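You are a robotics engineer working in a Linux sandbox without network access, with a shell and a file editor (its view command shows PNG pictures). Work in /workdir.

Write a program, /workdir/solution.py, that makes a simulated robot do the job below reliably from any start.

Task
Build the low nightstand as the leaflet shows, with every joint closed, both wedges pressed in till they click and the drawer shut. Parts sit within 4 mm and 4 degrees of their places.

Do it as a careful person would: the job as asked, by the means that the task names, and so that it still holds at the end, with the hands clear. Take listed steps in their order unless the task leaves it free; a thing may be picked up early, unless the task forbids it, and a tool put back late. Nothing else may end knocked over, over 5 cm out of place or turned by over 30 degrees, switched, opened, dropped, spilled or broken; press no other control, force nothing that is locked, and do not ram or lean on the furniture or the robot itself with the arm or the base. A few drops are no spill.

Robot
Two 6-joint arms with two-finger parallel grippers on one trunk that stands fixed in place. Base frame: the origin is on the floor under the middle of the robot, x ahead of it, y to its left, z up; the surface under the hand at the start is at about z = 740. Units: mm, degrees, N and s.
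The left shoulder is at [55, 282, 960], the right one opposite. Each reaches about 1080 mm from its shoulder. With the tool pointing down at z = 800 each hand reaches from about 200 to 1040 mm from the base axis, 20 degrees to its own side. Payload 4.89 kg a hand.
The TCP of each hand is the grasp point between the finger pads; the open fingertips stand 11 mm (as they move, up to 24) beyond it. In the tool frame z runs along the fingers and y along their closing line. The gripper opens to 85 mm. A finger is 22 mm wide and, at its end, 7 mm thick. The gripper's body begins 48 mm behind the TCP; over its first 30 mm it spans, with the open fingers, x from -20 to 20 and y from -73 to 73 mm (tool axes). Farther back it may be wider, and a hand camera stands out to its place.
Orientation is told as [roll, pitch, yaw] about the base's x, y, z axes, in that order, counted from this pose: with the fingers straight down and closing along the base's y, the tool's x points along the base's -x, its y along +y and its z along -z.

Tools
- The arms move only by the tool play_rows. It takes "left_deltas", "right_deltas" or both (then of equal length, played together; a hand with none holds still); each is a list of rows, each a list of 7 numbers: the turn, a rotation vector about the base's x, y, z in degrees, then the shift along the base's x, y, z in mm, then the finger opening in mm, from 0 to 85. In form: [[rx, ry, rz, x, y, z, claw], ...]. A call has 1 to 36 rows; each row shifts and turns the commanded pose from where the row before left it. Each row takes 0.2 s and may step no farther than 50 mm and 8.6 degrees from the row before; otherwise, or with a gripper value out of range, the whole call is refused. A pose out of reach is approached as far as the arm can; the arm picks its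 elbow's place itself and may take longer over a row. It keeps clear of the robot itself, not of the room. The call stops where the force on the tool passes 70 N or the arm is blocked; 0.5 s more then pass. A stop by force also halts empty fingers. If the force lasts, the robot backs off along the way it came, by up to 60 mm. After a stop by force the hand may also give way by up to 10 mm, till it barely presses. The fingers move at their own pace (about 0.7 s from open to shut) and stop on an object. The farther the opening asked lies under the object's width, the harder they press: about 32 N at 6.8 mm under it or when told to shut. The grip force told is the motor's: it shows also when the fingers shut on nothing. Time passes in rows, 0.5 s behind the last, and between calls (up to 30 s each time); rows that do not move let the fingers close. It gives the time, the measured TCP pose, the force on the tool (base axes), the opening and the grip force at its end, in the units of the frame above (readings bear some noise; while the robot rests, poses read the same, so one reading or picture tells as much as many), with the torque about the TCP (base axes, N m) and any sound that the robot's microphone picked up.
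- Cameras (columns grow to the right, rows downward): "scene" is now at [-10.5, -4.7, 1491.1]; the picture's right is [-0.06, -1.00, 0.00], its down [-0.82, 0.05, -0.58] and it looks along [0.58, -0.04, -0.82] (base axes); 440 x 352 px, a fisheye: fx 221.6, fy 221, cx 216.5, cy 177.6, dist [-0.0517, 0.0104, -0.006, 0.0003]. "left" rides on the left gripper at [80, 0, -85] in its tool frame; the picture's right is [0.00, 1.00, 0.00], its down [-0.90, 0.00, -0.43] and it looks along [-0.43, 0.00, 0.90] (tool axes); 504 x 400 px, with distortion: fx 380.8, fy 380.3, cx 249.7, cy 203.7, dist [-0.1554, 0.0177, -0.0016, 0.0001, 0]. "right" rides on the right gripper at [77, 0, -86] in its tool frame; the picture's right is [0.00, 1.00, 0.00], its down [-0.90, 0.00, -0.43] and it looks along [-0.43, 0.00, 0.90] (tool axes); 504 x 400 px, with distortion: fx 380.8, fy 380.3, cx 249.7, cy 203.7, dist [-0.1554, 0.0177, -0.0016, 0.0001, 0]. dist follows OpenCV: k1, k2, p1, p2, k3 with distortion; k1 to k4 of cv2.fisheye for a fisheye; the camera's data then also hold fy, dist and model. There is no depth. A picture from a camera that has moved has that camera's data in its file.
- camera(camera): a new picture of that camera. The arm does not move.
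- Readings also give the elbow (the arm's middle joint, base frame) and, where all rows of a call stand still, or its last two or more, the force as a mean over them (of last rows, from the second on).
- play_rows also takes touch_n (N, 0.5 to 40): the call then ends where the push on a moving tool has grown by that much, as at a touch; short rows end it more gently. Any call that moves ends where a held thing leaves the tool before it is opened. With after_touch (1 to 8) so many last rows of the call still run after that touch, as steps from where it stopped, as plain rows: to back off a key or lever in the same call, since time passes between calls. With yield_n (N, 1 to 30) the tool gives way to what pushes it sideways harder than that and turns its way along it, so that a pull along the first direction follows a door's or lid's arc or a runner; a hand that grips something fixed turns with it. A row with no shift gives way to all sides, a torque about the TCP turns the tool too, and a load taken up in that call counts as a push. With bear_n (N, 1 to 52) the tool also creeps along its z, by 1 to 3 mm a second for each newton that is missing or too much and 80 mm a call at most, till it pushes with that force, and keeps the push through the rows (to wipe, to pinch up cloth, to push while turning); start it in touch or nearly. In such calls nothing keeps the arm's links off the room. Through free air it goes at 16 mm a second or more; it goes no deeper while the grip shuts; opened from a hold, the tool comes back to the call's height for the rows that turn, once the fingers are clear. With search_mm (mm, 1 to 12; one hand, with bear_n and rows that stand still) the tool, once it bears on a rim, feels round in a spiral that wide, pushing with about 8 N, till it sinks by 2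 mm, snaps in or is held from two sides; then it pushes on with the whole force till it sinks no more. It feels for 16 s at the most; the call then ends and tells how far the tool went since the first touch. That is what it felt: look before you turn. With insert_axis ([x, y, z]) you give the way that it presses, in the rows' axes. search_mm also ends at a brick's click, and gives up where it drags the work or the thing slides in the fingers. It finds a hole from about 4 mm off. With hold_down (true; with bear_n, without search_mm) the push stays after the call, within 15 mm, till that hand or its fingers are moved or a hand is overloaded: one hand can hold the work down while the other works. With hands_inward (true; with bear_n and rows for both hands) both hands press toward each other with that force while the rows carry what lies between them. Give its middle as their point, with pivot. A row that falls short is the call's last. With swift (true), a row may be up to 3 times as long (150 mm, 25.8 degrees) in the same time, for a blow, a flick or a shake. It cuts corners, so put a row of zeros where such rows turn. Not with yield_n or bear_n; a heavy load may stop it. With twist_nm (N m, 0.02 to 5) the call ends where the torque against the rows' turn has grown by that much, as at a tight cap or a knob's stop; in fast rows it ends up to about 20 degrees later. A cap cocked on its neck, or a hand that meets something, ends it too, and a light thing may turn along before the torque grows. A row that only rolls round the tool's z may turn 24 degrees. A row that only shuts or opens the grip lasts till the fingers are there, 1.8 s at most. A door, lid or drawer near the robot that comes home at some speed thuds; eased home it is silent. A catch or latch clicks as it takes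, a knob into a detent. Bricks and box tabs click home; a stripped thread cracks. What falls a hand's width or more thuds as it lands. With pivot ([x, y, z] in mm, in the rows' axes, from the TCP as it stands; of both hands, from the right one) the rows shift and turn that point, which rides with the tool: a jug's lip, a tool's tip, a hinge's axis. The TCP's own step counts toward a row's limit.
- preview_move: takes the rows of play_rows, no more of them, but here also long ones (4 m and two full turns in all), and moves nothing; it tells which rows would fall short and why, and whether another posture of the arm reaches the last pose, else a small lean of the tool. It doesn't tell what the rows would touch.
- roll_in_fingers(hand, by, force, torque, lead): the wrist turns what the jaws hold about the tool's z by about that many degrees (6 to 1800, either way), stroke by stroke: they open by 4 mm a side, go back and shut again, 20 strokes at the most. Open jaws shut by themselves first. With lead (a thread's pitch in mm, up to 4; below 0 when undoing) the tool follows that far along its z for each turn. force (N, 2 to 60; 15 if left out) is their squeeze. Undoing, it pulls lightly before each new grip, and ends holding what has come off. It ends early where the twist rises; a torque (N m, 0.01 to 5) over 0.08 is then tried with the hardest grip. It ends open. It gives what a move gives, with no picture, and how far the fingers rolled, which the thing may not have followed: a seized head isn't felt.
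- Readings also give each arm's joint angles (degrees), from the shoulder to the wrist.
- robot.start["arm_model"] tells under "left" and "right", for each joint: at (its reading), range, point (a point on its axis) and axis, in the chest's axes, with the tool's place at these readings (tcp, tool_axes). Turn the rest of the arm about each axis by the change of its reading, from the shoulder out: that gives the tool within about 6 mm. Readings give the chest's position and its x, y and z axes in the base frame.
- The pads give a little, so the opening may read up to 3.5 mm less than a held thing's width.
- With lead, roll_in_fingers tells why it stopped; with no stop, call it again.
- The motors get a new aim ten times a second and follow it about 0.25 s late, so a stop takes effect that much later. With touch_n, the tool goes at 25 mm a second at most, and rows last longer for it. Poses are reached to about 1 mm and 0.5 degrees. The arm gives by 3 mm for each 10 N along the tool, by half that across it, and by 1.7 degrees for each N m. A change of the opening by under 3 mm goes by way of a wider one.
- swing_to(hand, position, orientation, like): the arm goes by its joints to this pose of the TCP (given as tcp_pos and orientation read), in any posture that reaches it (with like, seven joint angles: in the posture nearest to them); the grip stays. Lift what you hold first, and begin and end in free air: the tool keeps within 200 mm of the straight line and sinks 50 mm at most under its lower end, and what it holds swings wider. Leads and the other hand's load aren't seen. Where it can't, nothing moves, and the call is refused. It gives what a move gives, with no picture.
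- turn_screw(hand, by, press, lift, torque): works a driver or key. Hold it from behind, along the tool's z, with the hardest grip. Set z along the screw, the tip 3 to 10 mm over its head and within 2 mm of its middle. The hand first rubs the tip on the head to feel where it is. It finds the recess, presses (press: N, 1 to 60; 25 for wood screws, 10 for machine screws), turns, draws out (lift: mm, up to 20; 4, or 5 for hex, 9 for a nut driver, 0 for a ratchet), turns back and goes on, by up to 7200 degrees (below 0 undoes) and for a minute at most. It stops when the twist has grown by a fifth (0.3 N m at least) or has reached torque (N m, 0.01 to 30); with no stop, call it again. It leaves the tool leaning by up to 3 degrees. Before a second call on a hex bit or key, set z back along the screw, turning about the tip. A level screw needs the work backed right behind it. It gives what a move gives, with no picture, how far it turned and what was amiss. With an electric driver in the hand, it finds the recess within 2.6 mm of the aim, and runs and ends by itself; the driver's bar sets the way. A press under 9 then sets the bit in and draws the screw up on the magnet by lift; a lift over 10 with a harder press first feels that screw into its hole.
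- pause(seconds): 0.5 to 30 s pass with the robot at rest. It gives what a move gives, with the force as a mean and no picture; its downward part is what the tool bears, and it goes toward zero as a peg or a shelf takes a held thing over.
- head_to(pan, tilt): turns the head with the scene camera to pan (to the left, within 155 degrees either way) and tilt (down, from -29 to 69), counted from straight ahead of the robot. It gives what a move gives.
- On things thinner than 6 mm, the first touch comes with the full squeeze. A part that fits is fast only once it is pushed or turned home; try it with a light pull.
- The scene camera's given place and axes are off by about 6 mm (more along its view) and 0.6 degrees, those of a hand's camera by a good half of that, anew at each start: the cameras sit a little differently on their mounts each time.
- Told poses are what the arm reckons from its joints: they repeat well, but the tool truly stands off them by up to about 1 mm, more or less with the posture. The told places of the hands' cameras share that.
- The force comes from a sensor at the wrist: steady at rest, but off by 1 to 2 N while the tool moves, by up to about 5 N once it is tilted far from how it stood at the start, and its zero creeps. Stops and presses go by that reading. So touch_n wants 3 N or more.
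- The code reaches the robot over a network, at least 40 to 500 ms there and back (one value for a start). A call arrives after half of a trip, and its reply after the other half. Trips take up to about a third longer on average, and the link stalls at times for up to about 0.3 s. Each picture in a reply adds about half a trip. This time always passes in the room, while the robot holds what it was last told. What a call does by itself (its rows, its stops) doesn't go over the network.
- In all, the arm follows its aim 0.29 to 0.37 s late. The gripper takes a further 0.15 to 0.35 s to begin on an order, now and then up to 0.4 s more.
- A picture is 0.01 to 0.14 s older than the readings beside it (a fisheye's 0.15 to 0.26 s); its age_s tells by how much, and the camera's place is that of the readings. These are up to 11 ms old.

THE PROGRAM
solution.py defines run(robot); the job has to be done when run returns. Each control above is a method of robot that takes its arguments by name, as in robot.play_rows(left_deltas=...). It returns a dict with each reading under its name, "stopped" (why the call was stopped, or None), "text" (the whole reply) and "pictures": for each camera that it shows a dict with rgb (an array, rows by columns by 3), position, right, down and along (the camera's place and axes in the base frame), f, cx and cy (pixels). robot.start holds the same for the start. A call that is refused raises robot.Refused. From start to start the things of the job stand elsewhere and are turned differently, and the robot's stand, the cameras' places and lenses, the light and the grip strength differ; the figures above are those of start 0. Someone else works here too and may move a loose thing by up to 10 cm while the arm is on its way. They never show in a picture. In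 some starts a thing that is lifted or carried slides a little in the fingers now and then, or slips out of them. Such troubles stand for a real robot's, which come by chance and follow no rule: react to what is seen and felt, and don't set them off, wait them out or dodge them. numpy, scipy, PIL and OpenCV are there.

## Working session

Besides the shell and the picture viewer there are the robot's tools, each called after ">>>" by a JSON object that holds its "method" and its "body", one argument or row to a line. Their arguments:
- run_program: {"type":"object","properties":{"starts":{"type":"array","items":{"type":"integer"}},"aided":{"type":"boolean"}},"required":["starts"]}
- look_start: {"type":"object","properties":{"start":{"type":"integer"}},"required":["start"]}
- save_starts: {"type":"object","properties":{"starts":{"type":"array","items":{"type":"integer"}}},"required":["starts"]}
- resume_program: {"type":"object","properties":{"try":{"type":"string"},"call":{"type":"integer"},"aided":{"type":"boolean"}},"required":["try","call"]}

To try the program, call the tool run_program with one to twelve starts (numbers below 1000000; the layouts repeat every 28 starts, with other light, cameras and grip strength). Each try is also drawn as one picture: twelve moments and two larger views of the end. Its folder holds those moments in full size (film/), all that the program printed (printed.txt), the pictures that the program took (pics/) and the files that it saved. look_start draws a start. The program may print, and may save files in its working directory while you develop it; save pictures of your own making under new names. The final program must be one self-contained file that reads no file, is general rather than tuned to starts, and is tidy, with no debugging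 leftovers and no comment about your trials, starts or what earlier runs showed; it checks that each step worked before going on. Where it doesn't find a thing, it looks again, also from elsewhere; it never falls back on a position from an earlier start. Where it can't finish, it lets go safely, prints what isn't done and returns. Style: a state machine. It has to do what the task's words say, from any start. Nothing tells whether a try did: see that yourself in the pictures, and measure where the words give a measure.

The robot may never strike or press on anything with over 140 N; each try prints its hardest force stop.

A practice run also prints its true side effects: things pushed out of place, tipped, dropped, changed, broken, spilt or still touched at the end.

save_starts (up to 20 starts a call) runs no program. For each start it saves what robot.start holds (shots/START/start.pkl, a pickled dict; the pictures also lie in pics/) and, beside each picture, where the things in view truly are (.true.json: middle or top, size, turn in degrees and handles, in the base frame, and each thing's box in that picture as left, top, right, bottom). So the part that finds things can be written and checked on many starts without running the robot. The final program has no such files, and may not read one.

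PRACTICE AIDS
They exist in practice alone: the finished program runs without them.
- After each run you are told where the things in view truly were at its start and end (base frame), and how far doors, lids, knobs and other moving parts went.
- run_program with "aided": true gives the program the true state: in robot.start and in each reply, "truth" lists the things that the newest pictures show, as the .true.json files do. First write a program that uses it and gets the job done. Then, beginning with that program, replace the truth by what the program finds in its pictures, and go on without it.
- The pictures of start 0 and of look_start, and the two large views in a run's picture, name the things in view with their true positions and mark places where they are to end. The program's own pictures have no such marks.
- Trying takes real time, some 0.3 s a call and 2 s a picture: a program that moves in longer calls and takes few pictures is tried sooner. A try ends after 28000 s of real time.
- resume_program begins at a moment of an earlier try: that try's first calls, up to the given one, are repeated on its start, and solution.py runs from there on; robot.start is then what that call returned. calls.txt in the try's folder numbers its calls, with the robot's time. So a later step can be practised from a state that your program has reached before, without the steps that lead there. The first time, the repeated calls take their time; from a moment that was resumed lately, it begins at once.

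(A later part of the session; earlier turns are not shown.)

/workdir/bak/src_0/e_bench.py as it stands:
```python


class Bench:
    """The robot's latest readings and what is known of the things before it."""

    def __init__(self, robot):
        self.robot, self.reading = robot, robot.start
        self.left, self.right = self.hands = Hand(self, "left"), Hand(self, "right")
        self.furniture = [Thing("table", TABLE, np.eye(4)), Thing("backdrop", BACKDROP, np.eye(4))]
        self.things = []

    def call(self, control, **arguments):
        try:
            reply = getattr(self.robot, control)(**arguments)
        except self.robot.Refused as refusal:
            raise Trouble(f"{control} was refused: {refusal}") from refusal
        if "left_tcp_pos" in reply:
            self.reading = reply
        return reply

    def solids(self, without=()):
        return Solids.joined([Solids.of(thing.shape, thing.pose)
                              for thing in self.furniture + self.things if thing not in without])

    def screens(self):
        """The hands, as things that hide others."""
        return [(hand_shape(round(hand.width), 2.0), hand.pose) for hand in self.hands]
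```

```bash
cd /workdir; cat src/d_motion.py src/e_bench.py
```

```text
# ---------------------------------------------------------------------------
# Moving the hands
# ---------------------------------------------------------------------------
JOINT_SWEEP = np.array([16.0, 15, 10, 6, 5, 3])   # mm that the hand or its load moves for a degree
SAFE_GAP = 22.0


class Trouble(Exception):
    """A step did not work out."""


class NoWay(Trouble):
    """A pose cannot be got to; nothing has moved."""


class Moved(Trouble):
    """A thing has been found, but too far from where it was for the plan to hold."""


class Slipped(Trouble):
    """What a hand held has left it."""

    def __init__(self, hand):
        super().__init__(f"the {hand.load.name} slipped out of the {hand.side} hand")
        self.thing, hand.load = hand.load, None
        self.thing.pass_to(None)


class Space:
    """The room that one arm has among given solids, with a given opening and perhaps a part in its hand."""

    def __init__(self, arm, obstacles, opening, load=None):
        self.arm, self.obstacles, self.load = arm, obstacles, load
        self.hand = hand_shape(round(opening))

    def clearance(self, joints, cap=SAFE_GAP):
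        tools = self.arm.tools(joints)
        long, short = self.arm.links(joints)
        front = [Solids.of(self.hand, tools), Solids.of(CAMERA_SHAPE, tools)]
        gaps = []
        if self.load:
            front.append(Solids.of(self.load.shape, tools @ self.load.local))
            gaps.append(front[-1].clearance(short, cap))
        gaps.append(Solids.joined(front).clearance(long, cap))
        gaps.append(Solids.joined([long, short, *front]).clearance(self.obstacles, cap))
        return np.min(gaps, 0)

    def tool_clearance(self, tools, cap=SAFE_GAP):
        """The clearance at tool poses; far below 0 where they are out of reach."""
        joints, slack = self.arm.joints(np.asarray(tools))
        out = np.full(len(joints), -99.0)
        if (slack > 0).any():
            out[slack > 0] = self.clearance(joints[slack > 0], cap)
        return out

    def burdens(self, joints):
        """How far the load's middle is outside the part of the table that would catch it (mm),
        and what share of the pads' hold its weight takes up."""
        if not self.load:
            return np.zeros((len(joints), 2))
        poses = self.arm.tools(joints) @ self.load.local
        middles = (poses @ np.append(self.load.shape.centroid, 1))[:, :2]
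        return np.column_stack([np.maximum(TABLE.low[:2] + 80 - middles, middles - TABLE.high[:2] + 80).max(1).clip(0),
                                np.abs(poses[:, 2, :3] @ self.twist).clip(0.45)])

    def twist(self):
        return grasps_of(self.load.shape).with_held(self.load).twists[-1]

    def _waypoints(self, start, goal, spread, random):
        """Joint angles a straight step away from the ends, and near and above the direct ways between them."""
        shares = random.uniform(-0.15, 1.15, (350, 1)).clip(0, 1)
        scatter = random.normal(0, 0.6, (350, 6)) * spread * random.uniform(0.1, 1, (350, 1))
        rises = random.uniform(0, 2 * spread, 350)
        nodes = start + shares * (goal - start) + scatter / JOINT_SWEEP
        nodes[:, 1] -= rises / 14
        ends = self.arm.tools(np.array([start, goal]))
        tools = [moved(blend(*ends, share[0]), by[:3] + rise * Z) for share, by, rise in zip(shares[:200], scatter, rises)]
        nodes = random.permutation(np.vstack([nodes, self.arm.joints(np.array(tools))[0]]))
        retreats = [moved(end, length * unit(way + random.normal(0, spread / 600, 3))) for end in ends
                    for way in (Z, -X, -end[:3, 2], Z - end[:3, 2] - X, Y, -Y) for length in (45, 60 + spread)]
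        nodes = np.vstack([self.arm.joints(np.array(retreats))[0], nodes])
        return nodes[((nodes > JOINT_LOW) & (nodes < JOINT_HIGH)).all(1) & (nodes[:, 2] > 15)]

    def route(self, start, goal):
        """Corners of a free way through joint space, or None: the shortest way through a random roadmap."""
        ends = np.array([start, goal])
        end_gaps, burdens = self.clearance(ends), self.burdens(ends).max(0) + (25, 0.15)

        def free(joints):
            away = norm((joints[:, None] - ends) * JOINT_SWEEP, axis=2)
            needed = (end_gaps - 1.5 + 0.06 * np.maximum(away - 30, 0)).min(1).clip(None, SAFE_GAP - 2)
            return (self.clearance(joints) >= needed) & (self.burdens(joints) <= burdens).all(1)

        def passable(a, b):
            count = int(norm((b - a) * JOINT_SWEEP) / 16) + 2
            steps = np.linspace(a, b, count)
            return free(steps[2::5]).all() and free(steps).all() if count > 8 else free(steps).all()

        if passable(start, goal):
            return ends
        random, nodes, verdicts = np.random.default_rng(0), ends, {(0, 1): False}
        for spread in (70, 140, 220, 300, 140, 220):
            fresh = self._waypoints(start, goal, spread, random)
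            nodes = np.vstack([nodes, fresh[free(fresh)][:70]])
            lengths = np.triu(norm((nodes[:, None] - nodes) * JOINT_SWEEP, axis=2) + 30, 1) ** (1 + len(nodes) / 250)
            for edge, verdict in verdicts.items():
                lengths[edge] *= verdict
            for _ in range(120):
                before = dijkstra(lengths, False, 0, return_predecessors=True)[1]
                if before[1] < 0:
                    break
                way = [1]
                while way[-1]:
                    way.append(before[way[-1]])
                for edge in [tuple(sorted(pair)) for pair in zip(way, way[1:])]:
                    if edge not in verdicts:
                        verdicts[edge] = passable(*nodes[list(edge)])
                        lengths[edge] *= verdicts[edge]
                if all(verdicts[tuple(sorted(pair))] for pair in zip(way, way[1:])):
                    corners = [start]
                    while len(way) > 1:
                        way = way[:next(i for i, at in enumerate(way) if i == len(way) - 2 or passable(corners[-1], nodes[at])) + 1]
                        corners.append(nodes[way[-1]])
                    return np.array(corners)
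        return None


class Hand:
    """One arm with its gripper and camera."""

    def __init__(self, bench, side):
        self.bench, self.side, self.arm, self.load = bench, side, Arm(side), None
        self.bias, self.mount_error, self.sightings = np.zeros(3), np.zeros(6), []
        self.read(bench.robot.start)
        self.opening = min(self.width, 85.0)
        self.lens = View(bench.robot.start["pictures"][side])
        self._agree_with(self.lens)
        self.home = tool_at((500, 380, 1130) if side == "left" else (480, -600, 1130))

    def read(self, reply):
        position, angles, joints, width, force = [np.array(reply[f"{self.side}_{name}"], float) for name in (
            "tcp_pos", "orientation", "joint angles", "width", "wrist_force")]
        self.pose = frame(Rotation.from_euler("xyz", angles, degrees=True).as_matrix() @ TOOL_DOWN,
                          position + self.bias)
        self.joints, self.width, self.force = np.delete(joints, 2), float(width), force

    def _agree_with(self, view):
        """Finds the camera's told place on the hand, and the offset between the told places and the readings."""
        rotation = self.pose[:3, :3]
        self.sightings.append((np.hstack([np.eye(3), rotation]), view.told[:3, 3] - self.pose[:3, 3] + self.bias,
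                               rotation.T @ view.told[:3, :3]))
        slopes, offsets, turns = zip(*self.sightings)
        found = np.linalg.lstsq(np.vstack([*slopes, 0.3 * np.eye(3, 6)]), np.concatenate([*offsets, np.zeros(3)]), None)[0]
        self.bias, self.mount = found[:3], frame(Rotation.from_matrix(turns).mean().as_matrix(), found[3:])
        self.pose = view.told @ inv(self.mount)

    @property
    def other(self):
        return self.bench.left if self.side == "right" else self.bench.right

    def solids(self, joints=None, opening=None):
        """The whole arm as an obstacle, as it stands or at the given joint angles."""
        joints = (self.joints if joints is None else joints)[None]
        tools = self.arm.tools(joints)
        shapes = hand_shape(round(self.width if opening is None else opening)), CAMERA_SHAPE
        body = Solids.joined(self.arm.links(joints) + [Solids.of(shape, tools) for shape in shapes])
        return Solids(body.centres[0], body.axes[0], body.halves[0], body.radii[0])

    def screens(self, tool=None):
        """The hand, and the arm as it stands, as (shape, pose) things that hide others."""
        screens = [(hand_shape(round(self.width), 2.0), self.pose if tool is None else tool)]
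        if tool is None:
            links = Solids.joined(self.arm.links(self.joints[None]))
            screens += [(CAMERA_SHAPE, self.pose)] + [
                (Shape([np.outer(half + radius, (-1, 1))]), frame(axes, centre))
                for centre, axes, half, radius in zip(*[column[0, 2:] for column in links.over(1)])]
        return screens

    def space(self, opening=None, without=()):
        obstacles = Solids.joined([self.bench.solids([self.load, *without]), self.other.solids()])
        return Space(self.arm, obstacles, self.width if opening is None else opening, self.load)

    def play(self, poses, opening=None, **options):
        """Plays a row for each pose; tells why it was stopped, if it was."""
        if opening is not None:
            self.opening = float(np.clip(opening, 0, 85))
        rows = [[*map(float, turn_vector(b[:3, :3] @ a[:3, :3].T)), *map(float, b[:3, 3] - a[:3, 3]), self.opening]
                for a, b in zip([self.pose, *poses], poses)]
        for first in range(0, len(rows), 36):
            stopped = self.bench.call("play_rows", **{self.side + "_deltas": rows[first:first + 36]}, **options)["stopped"]
            if self.load and self.width < max(self.load.held_width - 3.5, self.load.held_width / 2):
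                raise Slipped(self)
            if stopped:
                return stopped
        return None

    def line(self, target, step=12.0, opening=None, **options):
        """A straight move of so many mm a row."""
        distance, angle = gap(self.pose, target)
        count = max(1, int(np.ceil(max(distance / step, angle / min(8, step / 3)))))
        return self.play([blend(self.pose, target, (i + 1) / count) for i in range(count)], opening, **options)

    def glide(self, target, step=12.0, opening=None, **options):
        """A straight move that is to meet nothing."""
        stopped = self.line(target, step, opening, **options)
        if stopped:
            raise Trouble(f"the {self.side} hand was stopped: {stopped}")

    def grip(self, opening):
        self.play([self.pose], opening)

    def travel(self, target, opening=None):
        """Goes to a pose by a free way, slowly where things are near."""
        goal, slack = self.arm.joints(target[None])
        if slack[0] < -1.5:
            raise NoWay(f"a pose is out of the {self.side} hand's reach")
        space = self.space(max(self.width, opening or 0))
        corners = space.route(self.arm.joints(self.pose[None])[0][0], goal[0]) if space.clearance(goal)[0] > -2 else None
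        if corners is None:
            raise NoWay(f"the {self.side} hand has no free way")
        poses = []
        for a, b in zip(corners, corners[1:]):
            joints = np.linspace(a, b, int(norm((b - a) * JOINT_SWEEP) / 4) + 2)
            tools = self.arm.tools(joints)
            shifts = norm(np.diff(tools[:, :3, 3], axis=0), axis=1)
            turns = norm(turn_vector(tools[1:, :3, :3] @ tools[:-1, :3, :3].swapaxes(1, 2)), axis=1)
            pace = np.interp(space.clearance(joints[1:], 50), [5, 50], [0.3, 1]) * (0.75 if self.load else 1)
            rows = np.append(0, np.cumsum(np.maximum(shifts / 46, turns / 8) / pace))
            count = int(np.ceil(rows[-1])) + 1
            marks = np.linspace(0, rows[-1], count + 1)[1:]
            if count > 2:
                marks = np.interp(np.arange(1, count + 1), [0, 1, count - 1, count], [0, 0.5, rows[-1] - 0.5, rows[-1]])
            poses += list(self.arm.tools(a + np.interp(marks, rows, np.linspace(0, 1, len(rows)))[:, None] * (b - a)))
        stopped = self.play(poses[:-1] + [target], opening)
        if stopped or gap(self.pose, target)[0] > 8:
            raise Trouble(f"the {self.side} hand did not get where it should: {stopped}")

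    def approach(self, target, opening=None):
        """Travels to where a piece of work begins, with the other hand out of the way."""
        self.other.park()
        self.bench.attempt = self, target
        self.travel(target, opening)

    def misgivings(self, tools):
        """Costs for tool poses that are like those from which a piece of work has failed."""
        return sum(3.0 * (norm(tools[:, :3, 3] - failed[:3, 3], axis=1) < 85)
                   * ((tools[:, :3, :3] * failed[:3, :3]).sum((1, 2)) > 2.96)
                   for hand, failed in self.bench.failed if hand is self)

    def park(self):
        if not self.load and gap(self.pose, self.home)[0] > 20:
            self.travel(self.home)

    def retreat(self):
        """Draws back from whatever the hand may be touching."""
        if not self.load and 2 < self.width and self.opening == 0:
            self.grip(self.width + 12)
        ways = [unit(way) for way in (-self.pose[:3, 2], Z, Z - self.pose[:3, 2], -X)]
        gaps = [self.space().tool_clearance([moved(self.pose, length * way) for length in (0, 10, 25, 45)]) for way in ways]
        best = int(np.argmax([row.sum() for row in gaps]))
        if gaps[best][0] < 15 and gaps[best][-1] > gaps[best][0]:
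            self.line(moved(self.pose, 45 * ways[best]), 8, touch_n=25)

    def tool_for(self, pose):
        """The tool pose that brings the load to this pose."""
        return pose @ inv(self.load.local)

    def view_from(self, tool):
        """What the camera would have in view with the tool at this pose."""
        view = self.lens.from_pose(tool @ self.mount @ small_move(self.mount_error))
        view.screens = self.screens(tool) + self.other.screens()
        return view

    def look(self):
        view = View(self.bench.call("camera", camera=self.side)["pictures"][self.side], self)
        self._agree_with(view)
        view.screens = self.screens(self.pose) + self.other.screens()
        return view


class Bench:
    """The robot's hands and what is known of the things before them."""

    def __init__(self, robot):
        self.robot = robot
        self.left, self.right = self.hands = Hand(self, "left"), Hand(self, "right")
        self.furniture = [Thing("table", TABLE, np.eye(4)), Thing("backdrop", BACKDROP, np.eye(4))]
        self.things, self.base = [], None
        self.attempt, self.failed = None, []   # (hand, pose) at the start of the latest piece of work, and of failed ones
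        self.clicks = 0

    def call(self, control, **arguments):
        try:
            reply = getattr(self.robot, control)(**arguments)
        except self.robot.Refused as refusal:
            raise Trouble(f"{control} was refused: {refusal}") from refusal
        self.clicks += "click" in reply["text"].lower()
        if "left_tcp_pos" in reply:
            for hand in self.hands:
                hand.read(reply)
        return reply

    def solids(self, without=()):
        return Solids.joined([Solids.of(thing.shape, thing.pose)
                              for thing in self.furniture + self.things if thing not in without])

    def loose(self, shape=None):
        """The parts that are not yet built in."""
        return [thing for thing in self.things if thing.shape not in (BASE, RACK, WEDGE_BLOCK)
                and thing.carrier is not self.base and shape in (None, thing.shape)]
```

```bash
cd /workdir; cat src/f_finding.py src/g_grasps.py
```

```text
# ---------------------------------------------------------------------------
# Finding the parts
# ---------------------------------------------------------------------------
OVERVIEWS = {   # where the hand cameras look: target, distance, elevation, azimuth
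    "left": [((850, -60, 760), 360, 45, -20), ((880, 50, 770), 430, 55, -65), ((900, 150, 790), 430, 65, -10),
             ((900, 200, 800), 420, 40, -20), ((880, 380, 780), 400, 55, 65), ((920, 400, 780), 450, 65, 0)],
    "right": [((940, -110, 760), 450, 62, 15), ((900, -200, 760), 380, 55, 70), ((920, -350, 760), 430, 70, 0),
              ((920, -560, 760), 450, 68, 0), ((900, -480, 760), 380, 55, -70), ((920, -380, 760), 360, 35, -10)]}
UNSEEN = Shape([(700, 1200, -740, 553, TABLE_Z, 850), (770, 1030, 130, 370, TABLE_Z, 985)])
MIDDLE_ZONE, RIGHT_ZONE, LEFT_ZONE = ((880, -100), 190), ((930, -470), 240), ((910, 270), 240)
KIT = [   # name, shape, how it is laid out, how high above the table, and where it is looked for first
    ("wedge block", WEDGE_BLOCK, np.eye(3), 0, MIDDLE_ZONE),
    ("left side arm", LEFT_ARM, turn(Y * 90) @ turn(Z * -90), 0, RIGHT_ZONE),
    ("right side arm", RIGHT_ARM, turn(Y * 90) @ turn(Z * 90), 0, RIGHT_ZONE),
    *[("post", POST, turn(Y * -90) @ turn(Z * 180), 0, RIGHT_ZONE)] * 2,
    ("top panel", PANEL, turn(X * 90) @ turn(Z * -90), 6, LEFT_ZONE),
    ("drawer", DRAWER, turn(Z * -90), 0, LEFT_ZONE),
    *[("back board", BOARD, turn(Z * 90), 6, LEFT_ZONE)] * 3]
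WEDGE_SLOTS = shift(0, 30, 8), shift(0, -30, 8)
SOME_YAWS, ALL_YAWS = np.arange(-40, 41, 2), np.arange(0, 360, 3)
NUDGES = [np.array([x, y, 0, 0, 0, 0]) for x in (-6, 0, 6) for y in (-6, 0, 6) if x or y]
SLIDES = [np.array([x, 0, z, 0, angle, 0]) for x in (-7, 0, 7) for z in (-7, 0, 7) for angle in (-10, -4, 0, 4, 10)]


class Lost(Trouble):
    """A thing is not where it was thought to be."""

    def __init__(self, thing):
        super().__init__(thing)
        self.thing = thing

    def __str__(self):
        return f"the {self.thing.name} is not where it was"


def looking_at(hand, target, distance, elevation, azimuth):
    """The tool pose from which the hand's camera looks at the target."""
    tool = tool_at((0, 0, 0), 64.5 - elevation, azimuth)
    camera = tool @ hand.mount
    return moved(tool, np.array(target) - distance * camera[:3, 2] - camera[:3, 3])


def vantages(hand, target, distances, elevations=(12, 32, 52, 72)):
    """Free tool poses from which the hand's camera looks at the target."""
    outward = np.degrees(np.arctan2(*(target - hand.arm.shoulder * hand.arm.mirror)[1::-1]))
    tools = np.array([looking_at(hand, target, distance, elevation, outward + azimuth)
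                      for distance in distances for elevation in elevations for azimuth in range(-90, 91, 30)])
    return tools[hand.space().tool_clearance(tools) >= SAFE_GAP]


def look_into(question, hands, good_enough, most, distances=(210, 300, 420)):
    """Takes views from where they tell most, till the question's doubt is small enough or they add little."""
    views = []
    choices = [(hand, tool) for hand in hands if not hand.load for tool in vantages(hand, question.points.mean(0), distances)]
    while choices and len(views) < most and question.doubt() > good_enough:
        doubts = np.array([question.doubt(hand.view_from(tool)) for hand, tool in choices])
        best = int(np.argmin(doubts * [1 + gap(tool, hand.pose)[0] / 5000 for hand, tool in choices]))
        if doubts[best] > 0.9 * question.doubt():
            break
        hand, tool = choices.pop(best)
        try:
            if hand.other in hands:
                hand.other.park()
            hand.travel(tool)
        except NoWay:
            continue
        views.append(hand.look())
        question.add(views[-1])
    return views


def confirm(views, thing, spread, guesses=None):
    """Fits a thing to the views, which must show it. A loose one that shows poorly is searched for nearby."""
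    before, held, things = thing.pose, isinstance(thing.carrier, Hand), views[0].hand.bench.things
    count, share = refit(views, thing, spread, things, guesses or (SLIDES if held else NUDGES))
    if thing.carrier is None and share < WELL_SHOWN and is_level(thing):
        fitted, others = thing.pose, [other for other in things if thing not in (other, other.carrier)]
        recognise(views, thing, others, (thing.middle[:2], 60), [(before[:3, :3], thing.corners[:, 2].min())], SOME_YAWS)
        again = support(views, [thing], things)
        if again[0] * (again[1] - 0.4) > 1.1 * count * (share - 0.4):
            count, share = again
        else:
            thing.pose = fitted
    if share < SHOWN and count >= FEW_POINTS or count < FEW_POINTS and not held:
        thing.pose = before
        raise Lost(thing)


def is_level(thing):
    """Whether a thing lies on a level surface."""
    heights = thing.corners[:, 2]
    return np.sum(heights < heights.min() + 0.7) >= 4


def confirm_all(views, spreads):
    """Fits several things to the views together."""
    things, before = views[0].hand.bench.things, {thing: thing.local for thing in spreads}
    fit(views, spreads, things, (6, 4, 3, 2, 1.5))
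    for thing, spread in spreads.items():
        count, share = support(views, [thing], things)
        if share < WELL_SHOWN and count >= FEW_POINTS:
            thing.local = before[thing]
            confirm(views, thing, spread)
    fit(views, spreads, things)


def recognise(views, thing, others, zone, rests, yaws, spread=RESTING):
    """Searches the views for a thing that lies within the zone (middle, reach) in one of the ways (rotation,
    height of the surface). Gives it the best pose found, and tells whether that shows well enough."""
    shape, (middle, reach) = thing.shape, zone
    grid = np.array([(middle[0] + x * reach, middle[1] + y * reach, TABLE_Z) for x in (-0.7, 0, 0.7) for y in (-0.7, 0, 0.7)])
    views = [view for view in views if view.sees(grid, []).sum() > 2]
    if not views:
        return False
    plan = Plan(views, middle, reach + norm(shape.high - shape.low) / 2 + 4, others)
    best, before = (0.0, None), thing.pose
    for rotation, surface in rests:
        for _, pose in plan.candidates(shape, rotation, surface, yaws, 4):
            thing.pose = pose
            fit(views, {thing: spread}, others + [thing], (5, 3, 2, 1.5))
            count, share = support(views, [thing], others + [thing])
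            if share > SHOWN and count * (share - 0.45) > best[0] and not intrudes(thing, others):
                best = count * (share - 0.45), thing.pose
    thing.pose = before if best[1] is None else best[1]
    return best[1] is not None


def intrudes(thing, others):
    """Whether a thing would reach into another."""
    return any(Solids.of(thing.shape, thing.pose).clearance(Solids.of(other.shape, other.pose), 1)[0] < -3
               for other in others)


def overview(bench):
    views = []
    for hand in [hand for hand in bench.hands if not hand.load]:
        for aim in OVERVIEWS[hand.side]:
            try:
                hand.travel(looking_at(hand, *aim), 85)
            except NoWay:
                continue
            views.append(hand.look())
        hand.park()
    return views


def survey(bench):
    """Looks over the table, finds the kit on it, and learns from the base how the cameras sit."""
    bench.things = [Thing("unseen things", UNSEEN, np.eye(4))]
    views = overview(bench)
    bench.base = base = Thing("base", BASE, np.eye(4))
    views.sort(key=lambda view: norm(view.project(np.array([*MIDDLE_ZONE[0], TABLE_Z]))[0] - view.centre))
    if not any(recognise([view], base, [], MIDDLE_ZONE, [(np.eye(3), TABLE_Z)], SOME_YAWS) for view in views[:4]):
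        raise Trouble("the base is not to be seen")
    things = [base]
    fit([view for view in views if view.sees(base.middle[None], [])[0]], {base: RESTING}, things, (12, 9, 6, 4, 3, 2), True)
    fit(views, {}, [], (1,))
    for name, shape, rotation, height, zone in KIT:
        thing = Thing(name, shape, np.eye(4))
        if not (recognise(views, thing, things, zone, [(rotation, TABLE_Z + height)], SOME_YAWS)
                or recognise_anywhere(views, thing, things)):
            raise Trouble(f"a {name} is not to be seen")
        things.append(thing)
    block, panel = [next(thing for thing in things if thing.shape is shape) for shape in (WEDGE_BLOCK, PANEL)]
    things += [Thing("wedge", WEDGE, block.pose @ slot) for slot in WEDGE_SLOTS]
    things.append(Thing("rack", RACK, shift(*panel.middle[:2], TABLE_Z) @ spin(Z, heading(panel.pose @ spin(Z, 90)))
                        @ shift(y=-PANEL_SLOT)))
    fit(views, dict.fromkeys(things, RESTING), things, calibrate=True)
    bench.things = things


def ways_to_lie(thing, others, zone):
    """The (rotation, surface) ways in which a thing may lie within the zone."""
    surfaces = [TABLE_Z] + [TABLE_Z + BASE.high[2] for other in others if other.shape is BASE
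                            and norm(other.middle[:2] - zone[0]) < zone[1] + 150]
    return [(rotation, surface) for rotation, _ in thing.shape.rests for surface in surfaces]


def recognise_anywhere(views, thing, others):
    zones = [((x, y), 170) for x in (850, 1100) for y in range(-580, 500, 330)]
    return any(recognise(views, thing, others, zone, ways_to_lie(thing, others, zone), ALL_YAWS) for zone in zones)


def look_around(bench, zone, others, count, taken=()):
    """Further views of a zone of the table, from as different sides as can be."""
    (x, y), reach = zone
    steps = np.linspace(-reach, reach, 7)
    grid = np.array([(x + dx, y + dy, TABLE_Z + 15) for dx in steps for dy in steps])
    screens, views = [(thing.shape, thing.pose) for thing in others], list(taken)
    choices = [(hand, tool, hand.view_from(tool)) for hand in bench.hands if not hand.load
               for tool in vantages(hand, np.array([x, y, TABLE_Z]), (340, 440), (40, 58, 76))]
    seen = {view: view.sees(grid, screens) for view in views + [choice[2] for choice in choices]}

    def gain(choice):
        unlike = min([norm(choice[2].pose[:3, 2] - view.pose[:3, 2]) for view in views] + [0.6])
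        return (seen[choice[2]] / (1 + sum(seen[view] for view in views))).sum() * (0.3 + unlike)

    while choices and len(views) < len(taken) + count:
        hand, tool, _ = choices.pop(int(np.argmax([gain(choice) for choice in choices])))
        try:
            hand.other.park()
            hand.travel(tool, 85)
        except NoWay:
            continue
        views.append(hand.look())
        seen[views[-1]] = views[-1].sees(grid, screens)
    return views


def find_again(bench, thing, reach):
    """Looks for a thing about where it was last, and then all over the table."""
    known = bench.things
    others = [other for other in known if thing not in (other, other.carrier)]
    (x, y, _), size = thing.middle, norm(thing.shape.high - thing.shape.low) / 2
    rested = thing.pose if thing.rested is None else thing.rested
    lowest = place(rested, thing.shape.corners)[:, 2].min()
    top = max(place(rested @ inv(thing.pose), t.corners)[:, 2].max() for t in known if t not in others)
    unseen = Shape([(x - reach - size, x + reach + size, y - reach - size, y + reach + size, TABLE_Z, top + 10)])
    zone, bench.things = ((x, y), reach), others + [Thing("unseen things", unseen, np.eye(4))]
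    try:
        views = look_around(bench, ((x, y), reach + size / 2), others, 3)
        if not recognise(views, thing, others, zone, [(rested[:3, :3], lowest)], ALL_YAWS):
            views = look_around(bench, ((x, y), reach + size), others, 2, views)
            if not (recognise(views, thing, others, zone, ways_to_lie(thing, others, zone), ALL_YAWS)
                    or recognise_anywhere(views + overview(bench), thing, others)):
                raise Lost(thing)
        thing.rested = None
    finally:
        bench.things = known


def survey_base(bench, spread):
    """Finds the base and its posts from two sides."""
    base = bench.base
    posts = [thing for thing in bench.things if thing.carrier is base and thing.shape is POST]
    views = look_into(Question({base: spread}, bench.things, base.corners), bench.hands, 0, 2, (380, 470))
    if not views:
        raise Lost(base)
    confirm(views, base, spread)
    fit(views, {base: SETTLED, **dict.fromkeys(posts, SEATED)}, bench.things)


# ---------------------------------------------------------------------------
# Grasps
# ---------------------------------------------------------------------------
DENSITY = 7.3e-6      # N/mm3
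PAD_TWIST = 230.0     # N mm that the whole pads hold about their closing line
BACK_OFF, LIFT = 66.0, 40.0
FINGER_GAP = 8.0      # the least that the fingers are opened beyond a part's width


class Grasps:
    """Tool poses in a part's frame, from clamps: (closing axis, box whose two faces the pads press)."""

    def __init__(self, shape, clamps, spacing, farthest=65.0, least_cover=0.3):
        self.shape, self.clamps = shape, [(axis, np.sort(np.reshape(box, (3, 2)))) for axis, box in clamps]
        found = [self._from_clamp(*clamp, spacing, farthest, least_cover) for clamp in self.clamps]
        self.poses, self.widths, self.covers, self.twists = [np.concatenate(column) for column in zip(*found)]
        self.margins = np.full(len(self.poses), 2.5)

    def _contacts(self, poses, axis, box):
        """The share of the pads that lies on a clamp, and a vector that, dotted with the upward direction
        in the part's frame, gives the share of their hold that the part's weight takes up by twisting."""
        tip = tip_reach(np.ptp(box[axis]))
        pad = np.array([(x * PAD_WIDTH, 0, tip - z * PAD_LENGTH, 1)
                        for x in np.linspace(-0.42, 0.42, 6) for z in np.linspace(0.04, 0.96, 13)])
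        points = (poses @ pad.T)[:, :3]
        touching = ((points > box[:, :1]) & (points < box[:, 1:])).all(1, keepdims=True) + 1e-6
        covers, centres = touching.mean((1, 2)), (points * touching).sum(2) / touching.sum(2)
        moments = np.cross(poses[:, :3, 1], self.shape.centroid - centres) * DENSITY * self.shape.volume
        return covers, moments / (PAD_TWIST * np.sqrt(np.maximum(covers, 0.1)))[:, None]

    def _from_clamp(self, axis, box, spacing, farthest, least_cover):
        width = float(np.ptp(box[axis]))
        b, c = np.delete(np.eye(3), axis, 0)
        grid = [np.unique(np.clip(middle + np.arange(-20, 21) * step, low + 3, high - 3))
                for middle, step, (low, high) in zip(self.shape.centroid, spacing, box)]
        grid[axis] = [box[axis].mean()]
        spots = np.array(list(itertools.product(*grid)))
        spots = spots[norm(np.delete(spots - self.shape.centroid, axis, 1), axis=1) <= farthest]
        poses = np.array([frame(np.column_stack([np.cross(y, z), y, z]), spot - (tip_reach(width) - 9) * z)
                          for z in [np.cos(a) * b + np.sin(a) * c for a in np.radians(np.arange(0, 360, 15))]
                          for y in (np.cross(b, c), np.cross(c, b)) for spot in spots])
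        covers, twists = self._contacts(poses, axis, box)
        keep = covers >= least_cover
        part = Solids.of(self.shape, np.eye(4))
        for spare, back, least in ((1, 0, 0.0), (FINGER_GAP, 0, 2.0), (FINGER_GAP, 20, 2.0), (FINGER_GAP, 45, 2.0)):
            tools = poses[keep] @ shift(z=-back)
            hand, camera = [Solids.of(shape, tools) for shape in (hand_shape(round(width + spare)), CAMERA_SHAPE)]
            keep[keep] = (hand.clearance(part, 3) >= least) & (camera.clearance(part, 8) >= 6)
        return poses[keep], np.full(keep.sum(), width), covers[keep], twists[keep]

    def with_held(self, part):
        """These grasps and, as the last, the very one in which the part is held."""
        pose, extended = inv(part.local)[None], copy.copy(self)
        contacts = [self._contacts(pose, axis, box) for axis, box in self.clamps if abs(pose[0, axis, 1]) > 0.7]
        covers, twists = max(contacts, key=lambda contact: contact[0][0])
        for name, last in zip(("poses", "widths", "covers", "twists", "margins"),
                              (pose, [part.clamped], covers, twists, [0.0])):
            setattr(extended, name, np.concatenate([getattr(self, name), last]))
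        return extended

    @property
    def flaws(self):
        """The cost that each grasp has wherever it is used."""
        return 2 * (1 - self.covers) + np.minimum(norm(self.twists, axis=1), 1) ** 2

    def reach_costs(self, arm, chosen, poses):
        """The joint angles and a cost for each of the part's poses and each chosen grasp, whatever is in the way."""
        joints, slack = arm.joints((poses[:, None] @ self.poses[chosen]).reshape(-1, 4, 4))
        slack, strain = slack.reshape(len(poses), -1), np.abs(poses[:, 2, :3] @ self.twists[chosen].T)
        margins = self.margins[chosen]
        costs = np.maximum(14 - slack, 0) / 7 + 2 * strain ** 2
        costs[(slack < margins - 1) | (strain > 0.9 - 0.1 * margins)] = np.inf
        return joints.reshape(len(poses), -1, 6), costs

    def costs(self, arm, among, poses, obstacles):
        """For each grasp among those marked, the cost of holding the part so at all of the poses and of
        letting go at the first; infinite where that cannot be done."""
        chosen, out = np.flatnonzero(among), np.full(len(among), np.inf)
        if not len(chosen):
            return out
        joints, costs = self.reach_costs(arm, chosen, np.array(poses))
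        backed, slack = arm.joints(poses[0] @ self.poses[chosen] @ shift(z=-BACK_OFF))
        joints, costs = np.concatenate([joints, backed[None]]), costs.max(0)
        costs[(slack < 0) | (np.ptp(joints, axis=0).max(1) > 90)] = np.inf
        for width, (stage, at) in itertools.product(np.unique(self.widths[chosen]), enumerate(joints)):
            rows = np.flatnonzero(np.isfinite(costs) & (self.widths[chosen] == width))
            if len(rows):
                gaps = Space(arm, obstacles, width + FINGER_GAP * (stage in (0, len(poses)))).clearance(at[rows], 10)
                if stage < len(poses):
                    own = Solids.joined(arm.links(at[rows])).clearance(Solids.of(self.shape, poses[stage]), 15)
                    gaps = np.minimum(gaps, own - 5)
                costs[rows] += np.where(gaps < self.margins[chosen[rows]], np.inf, (10 - gaps) ** 2 / 50 / (1 + stage))
        out[chosen] = costs
        return out


ARM_CLAMPS = [(1, (-60, 15, -17, 17, 0, 28)), (1, (-140, -60, -17, 9, 0, 28)), (1, (-216, -140, -17, 17, 0, 28)),
              (2, (-211, -20, -1, 17, -10, 28))]


@functools.lru_cache(None)
def grasps_of(shape):
    if shape is POST:
        return Grasps(shape, [(axis, (-15, 15, -17, 17, 0, 270)) for axis in (0, 1)], (6, 7, 12), 75, 0.4)
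    if shape is BOARD:
        return Grasps(shape, [(0, shape.boxes[0])], (1, 12, 9), 115)
    if shape in (RIGHT_ARM, LEFT_ARM):
        axes, boxes = zip(*ARM_CLAMPS)
        return Grasps(shape, list(zip(axes, boxes if shape is RIGHT_ARM else mirrored(boxes))), (6, 3, 3), 62)
    if shape is WEDGE:
        return Grasps(shape, [(axis, shape.boxes[0]) for axis in (0, 1)], (9, 6, 3), least_cover=0.12)
    if shape is PANEL:
        return Grasps(shape, [(2, shape.boxes[0])], (10, 15, 1), 116, 0.8)
    return Grasps(shape, [(0, (-18, 0, -150, 150, 0, 99.5))], (1, 8, 6), 60, 0.8)
```

```bash
cd /workdir; cat src/h_planning.py
```

```text
# ---------------------------------------------------------------------------
# Planning how a part gets into the grasp that its joint needs
# ---------------------------------------------------------------------------
REGRASP_COST = 3.0
Regrasp = collections.namedtuple("Regrasp", "hold station taken")   # taken: the other hand's grasp in a hand-over
Slide = collections.namedtuple("Slide", "part hand tool by")
HAND_BALLS = np.array([(0, 18, 8, 14), (0, -18, 8, 14), (0, 26, -22, 18), (0, -26, -22, 18), (0, 40, -62, 30),
                       (0, -40, -62, 30), (0, 0, -100, 42), (0, 0, -170, 45), (84, 0, -99, 30)], float)


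def best_of(costs):
    """The (hand, grasp) indices of the least cost."""
    return tuple(map(int, np.unravel_index(costs.argmin(), costs.shape)))


class Transfer:
    """The ways to hold one part, as arrays of costs with a row for each hand and a column for each grasp."""

    def __init__(self, bench, part):
        self.bench, self.part, self.held = bench, part, isinstance(part.carrier, Hand)
        self.grasps = grasps_of(part.shape).with_held(part) if self.held else grasps_of(part.shape)
        self.obstacles = bench.solids([part])
        self.any = np.zeros((2, len(self.grasps.poses)))

    def along(self, poses, among):
        """The costs of holding the part at all the poses, for the holds whose cost so far is finite."""
        return np.array([self.grasps.costs(hand.arm, np.isfinite(row), poses, self.obstacles)
                         + hand.misgivings(poses[-1] @ self.grasps.poses)
                         for hand, row in zip(self.bench.hands, among)])

    def lifting(self, pose, among):
        return self.along([pose, moved(pose, LIFT * Z)], among)

    def later(self, stations):
        """Where the part, put at these stations, will be when it is taken again."""
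        return stations

    lifting_later = lifting

    def present(self):
        """The holds that are to be had without a regrasp."""
        if not self.held:
            return self.lifting(self.part.pose, self.any) + self.grasps.flaws
        holds = self.any + np.inf
        holds[self.bench.hands.index(self.part.carrier), -1] = self.grasps.flaws[-1]
        return holds

    def _clear(self, poses, least, obstacles=None):
        return np.concatenate([Solids.of(self.part.shape, chunk).clearance(obstacles or self.obstacles, least + 1) >= least
                               for chunk in np.array_split(poses, len(poses) // 500 + 1)])

    def resting_places(self):
        """Poses in which the part could be put down, on the table or on the base."""
        shape, random, count = self.part.shape, np.random.default_rng(1), 14000
        spots = np.column_stack([random.uniform(TABLE.low[0] + 45, 980, count),
                                 random.uniform(TABLE.low[1] + 80, TABLE.high[1] - 80, count), np.full(count, TABLE_Z)])
        spots[:1000] = place(self.bench.base.pose, random.uniform(-1, 1, (1000, 3)) * (70, 90, 0) + BASE.high[2] * Z)
        rests = np.array([shape.lying(rotation, np.zeros(3)) for rotation, steadiness in shape.rests if steadiness > 14])
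        poses = np.tile(np.eye(4), (count, 1, 1))
        poses[:, :3, :3], poses[:, :3, 3] = turn(np.outer(random.uniform(0, 360, count), Z)), spots
        poses = poses @ rests[random.integers(len(rests), size=count)]
        return poses[(spots[:, 0] > TABLE.low[0] + 40) & self._clear(shift(z=14) @ poses, 12)]

    def meeting_places(self):
        """Poses over the table in which the part could pass from hand to hand."""
        random, count = np.random.default_rng(2), 2500
        rotations = (turn(np.outer(random.uniform(0, 90, count), Z)) @ turn(np.outer(random.choice([0, 0, 30, 45], count), Y))
                     @ Rotation.create_group("O").as_matrix()[random.integers(24, size=count)])
        poses = np.tile(np.eye(4), (count, 1, 1))
        poses[:, :3, :3] = rotations
        poses[:, :3, 3] = (random.uniform((TABLE.low[0] + 90, -200, TABLE_Z + 130), (900, 150, TABLE_Z + 320), (count, 3))
                           - rotations @ self.part.shape.centroid)
        return poses[self._clear(poses, 30)]

    def _bounds(self, stations, holds, resting):
        """For each station and hand, about the least that one of the holds costs there."""
        bounds, random = np.full((len(stations), 2), np.inf), np.random.default_rng(3)
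        for side, hand in enumerate(self.bench.hands):
            chosen = np.flatnonzero(np.isfinite(holds[side]))
            chosen = chosen[np.argsort(holds[side, chosen] + random.uniform(0, 2.5, len(chosen)))[:160]]
            for rows in np.array_split(np.arange(len(stations)), len(stations) // 600 + 1) if len(chosen) else ():
                joints, costs = self.grasps.reach_costs(hand.arm, chosen, stations[rows])
                if resting:
                    reached = np.isfinite(costs)
                    wrists = hand.arm.wrists(joints[reached])
                    low = (wrists[..., 2] < TABLE_Z + np.array([63, 46])) & (wrists[..., 0] > TABLE.low[0] - 50)
                    costs[reached] += np.where(low.any(1), np.inf, 0)
                    costs[self._lowest(stations[rows], chosen) < 2] = np.inf
                bounds[rows, side] = (costs + holds[side, chosen]).min(1)
        return bounds

    def _lowest(self, stations, chosen):
        """How far the hand stays above the surface on which the part rests."""
        ups, which = np.unique(stations[:, 2, :3].round(4), axis=0, return_inverse=True)
        lowest = np.zeros((len(ups), len(chosen)))
        for column, grasp in enumerate(chosen):
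            hand = np.vstack([hand_shape(round(self.grasps.widths[grasp] + FINGER_GAP)).corners, CAMERA_SHAPE.corners])
            lowest[:, column] = (place(self.grasps.poses[grasp], hand) @ ups.T).min(0)
        return (lowest - (self.part.shape.corners @ ups.T).min(0)[:, None])[which.ravel()]

    def _by_setting_down(self, station, holds, wanted):
        before = holds + self.lifting(station, holds)
        if np.isfinite(before).any():
            yield best_of(before), before.min() + self.lifting_later(station, wanted)

    def _by_handing_over(self, station, holds, wanted):
        grasps, before = self.grasps, holds + self.along([station], holds)
        after = self.along([station], wanted + before.min(1)[::-1, None])
        for side, giver in enumerate(self.bench.hands):
            given, taken = np.flatnonzero(np.isfinite(before[side])), np.flatnonzero(np.isfinite(after[1 - side]))
            if not len(given) or not len(taken):
                continue
            balls = [(grasps.poses[rows, :3, :3] @ HAND_BALLS[:, :3].T + grasps.poses[rows, :3, 3:]).astype(np.float32)
                     for rows in (given, taken)]
            overlap = np.array([(HAND_BALLS[:, 3] + HAND_BALLS[:, 3:] - norm(ball[:, :, None] - balls[1][:, :, None],
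                                                                         axis=1)).max((1, 2)) for ball in balls[0]])
            pairs = before[side, given, None] + (after + wanted)[1 - side, taken] + 0.2 * np.maximum(overlap + 8, 0)
            joints = giver.other.arm.joints(station @ grasps.poses[taken])[0]
            for grasp in given[np.argsort(pairs.min(1))[:2]]:
                body = giver.solids(giver.arm.joints((station @ grasps.poses[grasp])[None])[0][0],
                                    grasps.widths[grasp] + FINGER_GAP)
                gaps = Space(giver.other.arm, body, grasps.widths[taken].max() + FINGER_GAP).clearance(joints, 25)
                costs = self.any + np.inf
                costs[1 - side, taken] = (before[side, grasp] + after[1 - side, taken]
                                          + np.where(gaps < 6, np.inf, (25 - gaps) ** 2 / 300))
                yield (side, int(grasp)), costs

    def regrasps(self, holds, wanted, widely=False, kinds=(True, False)):
        """The costs of the wanted holds that one regrasp leads to, and for each that regrasp.
        Either the best is sought, or widely for many."""
        reached, moves, wanted = self.any + np.inf, {}, wanted + self.grasps.flaws
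        if self.held:
            wanted[:, -1] = np.inf
        for resting in kinds:
            stations = self.resting_places if resting else self.meeting_places
            detours = REGRASP_COST + norm(stations[:, :3, :3] @ self.part.shape.middle + stations[:, :3, 3]
                                          - self.part.middle, axis=1) / 800
            before, after = self._bounds(stations, holds, resting), self._bounds(self.later(stations), wanted, resting)
            bounds = detours + (before.min(1) + after.min(1) if resting else (before + after[:, ::-1]).min(1))
            order = np.argsort(bounds + np.random.default_rng(4).uniform(0, 6 if widely else 0.8, len(bounds)))
            found = 0
            for at in order[np.isfinite(bounds[order])][:150]:
                way = self._by_setting_down if resting else self._by_handing_over
                for hold, costs in way(stations[at], holds, wanted):
                    costs = costs + detours[at] + self.grasps.flaws
                    for key in map(tuple, np.argwhere(costs < reached).tolist()):
                        moves[key] = Regrasp(hold, stations[at], None if resting else key[1])
                    reached, found = np.minimum(reached, costs), found + np.isfinite(costs).any()
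                if found >= (30 if widely else 12):
                    break
        return reached, moves

    def first_step(self, wanted):
        """The hold to begin with and the regrasp to follow it, with no station if none is needed.
        None if two regrasps do not lead to a wanted hold."""
        holds = self.present()
        if not np.isfinite(holds).any() or not np.isfinite(wanted).any():
            return None
        step, cost = Regrasp(best_of(holds + wanted), None, None), (holds + wanted).min()
        if cost > holds.min() + (wanted + self.grasps.flaws).min() + REGRASP_COST + 1:
            once, moves = self.regrasps(holds, wanted)
            if (once + wanted).min() < cost:
                step, cost = moves[best_of(once + wanted)], (once + wanted).min()
        if not np.isfinite(cost):
            some = np.random.default_rng(5).random(self.any.shape) < 700 / self.any.shape[1]
            once, moves = self.regrasps(holds, np.where(some, 0, np.inf), True)
            twice, later = self.regrasps(once, wanted)
            step = moves[later[best_of(twice + wanted)].hold] if later else None
        return step

    def slide_cost(self, by):
        """The cost of lifting the part after it is slid; if that cannot be done, the nearer the better."""
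        lifting = (self.lifting(moved(self.part.pose, by), self.any) + self.grasps.flaws).min()
        return min(lifting + norm(by) / 300, 30 + by[0] / 50 if by[0] < 0 else np.inf)


# ---------------------------------------------------------------------------
# Planning work with the shut fingertips
# ---------------------------------------------------------------------------
def fingertips_on(bench, part, spot, inward, by):
    """The best (hand, tool pose) with the shut fingertips just short of a spot of the part, from which they can
    push inward and go by the shift; None if there is none."""
    across = unit(np.cross(inward, [0.6, 0.8, 0.1]))
    pointings = [(0, inward)] + [(lean, turn(inward * azimuth) @ turn(across * lean) @ inward)
                                 for lean in (12, 24, 36, 46) for azimuth in range(0, 360, 30)]
    leans = np.repeat([lean for lean, _ in pointings], 12)
    tools = np.array([tool_along(spot - (8 + lean / 5) * inward, pointing, across) @ spin(Z, roll) @ shift(z=-tip_reach(0))
                      for lean, pointing in pointings for roll in range(0, 360, 30)])
    stages = [(tools, ()), (tools @ shift(z=-BACK_OFF), ())]
    stages += [(shift(*(share * by + 8 * inward)) @ tools, [part]) for share in np.linspace(0, 1, int(norm(by) / 35) + 2)]
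    costs = np.array([leans / 10 + hand.misgivings(tools) + np.zeros(len(tools)) for hand in bench.hands])
    for (row, hand), (poses, without) in itertools.product(zip(costs, bench.hands), stages):
        live = np.flatnonzero(np.isfinite(row))
        if len(live):
            gaps = Space(hand.arm, bench.solids(without), 0).tool_clearance(poses[live], 12)
            slack = hand.arm.joints(poses[live])[1]
            row[live] += np.where((gaps < 3) | (slack < 3), np.inf, ((12 - gaps) / 6 + (25 - slack).clip(0) / 8) / len(stages))
    side, best = best_of(costs)
    return (bench.hands[side], tools[best]) if np.isfinite(costs).any() else None


def top_spot(part, near):
    """A spot where fingertips from above meet the part's top, near a given point."""
    steps, levels = np.arange(-30, 31, 3.0), np.unique(part.corners[:, 2].round()) - 1
    columns = np.stack(np.meshgrid(*(near[:2, None] + steps), levels, indexing="ij"), -1)
    filled = part.shape.distance(place(inv(part.pose), columns.reshape(-1, 3))).reshape(columns.shape[:3]) < 0
    tops = (columns[..., 2] * filled).max(2).astype(np.float32)
    highest = (tops >= cv2.dilate(tops, np.ones((9, 9)))) & (tops > 0)
    merits = cv2.GaussianBlur(highest.astype(np.float32), (0, 0), 2) - np.hypot(steps, steps[:, None]) / 100
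    i, j = best_of(np.where(highest, -merits, np.inf))
    return np.array([*columns[i, j, 0, :2], tops[i, j] + 1])


def best_slide(bench, part, cost_of):
    """The way to slide a part over the table, by the shift of the least cost; None if there is none."""
    obstacles, centroid, choices = bench.solids([part]), place(part.pose, part.shape.centroid), []
    for angle, length in itertools.product(range(0, 360, 15), (30, 50, 75, 105, 150, 210)):
        by = turn(Z * angle) @ (length * X)
        poses = np.array([moved(part.pose, share * by + 15 * Z) for share in np.linspace(0, 1, 6)])
        gaps = Solids.of(part.shape, poses).clearance(obstacles, 12)
        if gaps.min() > gaps[0] - 1 and (np.abs(centroid + by - TABLE.middle) < (TABLE.high - TABLE.low) / 2 - 65)[:2].all():
            choices.append((cost_of(by), by))
    for cost, by in sorted(choices, key=lambda choice: choice[0])[:12]:
        found = np.isfinite(cost) and fingertips_on(bench, part, top_spot(part, centroid), -Z, by)
        if found:
            return Slide(part, *found, by)
    return None


def cost_with_base_slid(transfer, joint, by):
    """The cost of a joint once the bare base has been slid by so much."""
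    base, before = transfer.bench.base, transfer.bench.base.pose
    base.pose = moved(before, by)
    cost = joint.costs(Transfer(transfer.bench, transfer.part), transfer.any).min()
    base.pose = before
    return cost + norm(by) / 100


# ---------------------------------------------------------------------------
# Planning how the base is towed to where the arms reach all of the nightstand
# ---------------------------------------------------------------------------
SITE = shift(TABLE.low[0] + 100, -324, TABLE_Z) @ spin(Z, -95)
FRICTION_ARM = 165.0   # the torque that turns the base on the table, over the force that slides it (mm)


def off_site(base):
    """How far the base is from the site, as a share of what all the joints allow."""
    distance, angle = gap(base.pose, SITE)
    return max(distance / 12, angle / 3)


def towing_path(bench, post):
    """Poses of the base on a way to the site along which it trails after the post, with little torque on that."""
    ends = np.array([(*pose[:2, 3], heading(pose)) for pose in (bench.base.pose, SITE)])
    fixed = Solids.joined([Solids.of(thing.shape, thing.pose) for thing in bench.things if thing.shape in (RACK, WEDGE_BLOCK)])

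    def poses_of(states):
        return np.array([shift(x, y, TABLE_Z) @ spin(Z, angle) for x, y, angle in states])

    def misfits(inner):
        states = np.vstack([ends[0], inner.reshape(-1, 3), ends[1]])
        steps = np.diff(states, axis=0) * (1, 1, np.radians(FRICTION_ARM))
        halfway, lengths = poses_of((states[1:] + states[:-1]) / 2), norm(steps, axis=1) + 0.1
        levers = halfway[:, :3, :3] @ post.local[:3, 3]
        torques = (FRICTION_ARM * steps[:, 2] - levers[:, 0] * steps[:, 1] + levers[:, 1] * steps[:, 0]) / lengths
        poses = np.concatenate([halfway, poses_of(states[1:-1])])
        gaps = Solids.of(BASE, poses).clearance(fixed, 22)
        swings = (place(SITE, BASE.corners)[:, 1].min() - (poses[:, 1, :3] @ BASE.corners.T).min(1) - poses[:, 1, 3]).clip(0)
        return np.concatenate([torques / 30, lengths / 30, (22 - gaps) / 4, swings / 40])

    inner = least_squares(misfits, np.linspace(*ends, 10)[1:-1].ravel(), max_nfev=60).x
    return [bench.base.pose, *poses_of([*inner.reshape(-1, 3), ends[1]])]


def rides(poses, shape):
    """Which of the poses have the shape resting on the base rather than on the table."""
    return (poses[..., 2, :3] @ shape.corners.T).min(-1) + poses[..., 2, 3] > TABLE_Z + BASE.high[2] / 2


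class Clearing(Transfer):
    """The ways to put a part aside, or on the base, so that this can be towed along a path."""

    def __init__(self, bench, part, path):
        super().__init__(bench, part)
        self.ride = path[-1] @ inv(path[0])
        self.swept = Solids.joined([Solids.of(BASE, pose) for pose in path])
        stations = self.resting_places[norm(self.resting_places[:, :2, 3] - part.pose[:2, 3], axis=1) < 450]
        riding = rides(stations, part.shape)
        free = riding | self._clear(stations, 20, self.swept)
        around = bench.solids([thing for thing in bench.things if thing is part or bench.base in (thing, thing.carrier)])
        for pose in path:
            free[riding] &= self._clear(pose @ inv(path[0]) @ stations[riding], 15, around)
        self.resting_places = stations[free]
        bench.base.pose = path[-1]
        self.afterwards = Transfer(bench, part)
        bench.base.pose = path[0]

    def later(self, stations):
        return np.where(rides(stations, self.part.shape)[..., None, None], self.ride @ stations, stations)

    def lifting_later(self, pose, among):
        return self.afterwards.lifting(self.later(pose), among)

    def slide_cost(self, by):
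        pose = moved(self.part.pose, by)
        if not self._clear(pose[None], 18, self.swept)[0]:
            return np.inf
        return min((self.afterwards.lifting(pose, self.any) + self.grasps.flaws).min(), 5) / 3 + norm(by) / 100

    def aside(self, joint):
        """The hold and the station, if possible one from which the part can go straight to its joint."""
        base, before, holds = self.bench.base, self.bench.base.pose, self.present()
        base.pose = self.ride @ before
        wanted = joint.costs(self.afterwards, self.any).min(0)
        base.pose = before
        for goal in (wanted, self.any):
            once, moves = self.regrasps(holds, goal, kinds=[True])
            if moves:
                return moves[best_of(once + goal)]
        return None


def towing_hold(bench, post, path):
    """The hand and the grasp on the post for towing the base, and the leg of the path for which they serve well."""
    grasps, base, table = grasps_of(POST), bench.base, Solids.of(TABLE, np.eye(4))
    low = np.where(grasps.poses[:, 2, 3] < 140, grasps.poses[:, 2, 3] / 100, np.inf)
    own = np.array([low + 4 * (1 - grasps.covers) + hand.misgivings(post.pose @ grasps.poses) for hand in bench.hands])
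    worst, choices = np.where(np.isfinite(own), 0, np.inf), []
    for count, (pose, before) in enumerate(zip(path, [path[1], *path]), 1):
        base.pose = pose
        for row, hand in zip(worst, bench.hands):
            row[:] = np.maximum(row, grasps.costs(hand.arm, np.isfinite(row), [post.pose], bench.solids([post])))
            row[np.isinf(grasps.costs(hand.arm, np.isfinite(row), [post.pose, before @ post.local], table))] = np.inf
        if count > 1 and np.isfinite(worst).any():
            choices.append(((worst + own).min() - 0.5 * count - 2 * (count == len(path)), count, *best_of(worst + own)))
    base.pose = path[0]
    if not choices:
        raise Trouble("there is no hold by which to tow the base")
    _, count, side, grasp = min(choices)
    return bench.hands[side], grasps.poses[grasp], grasps.widths[grasp], path[:count]
```

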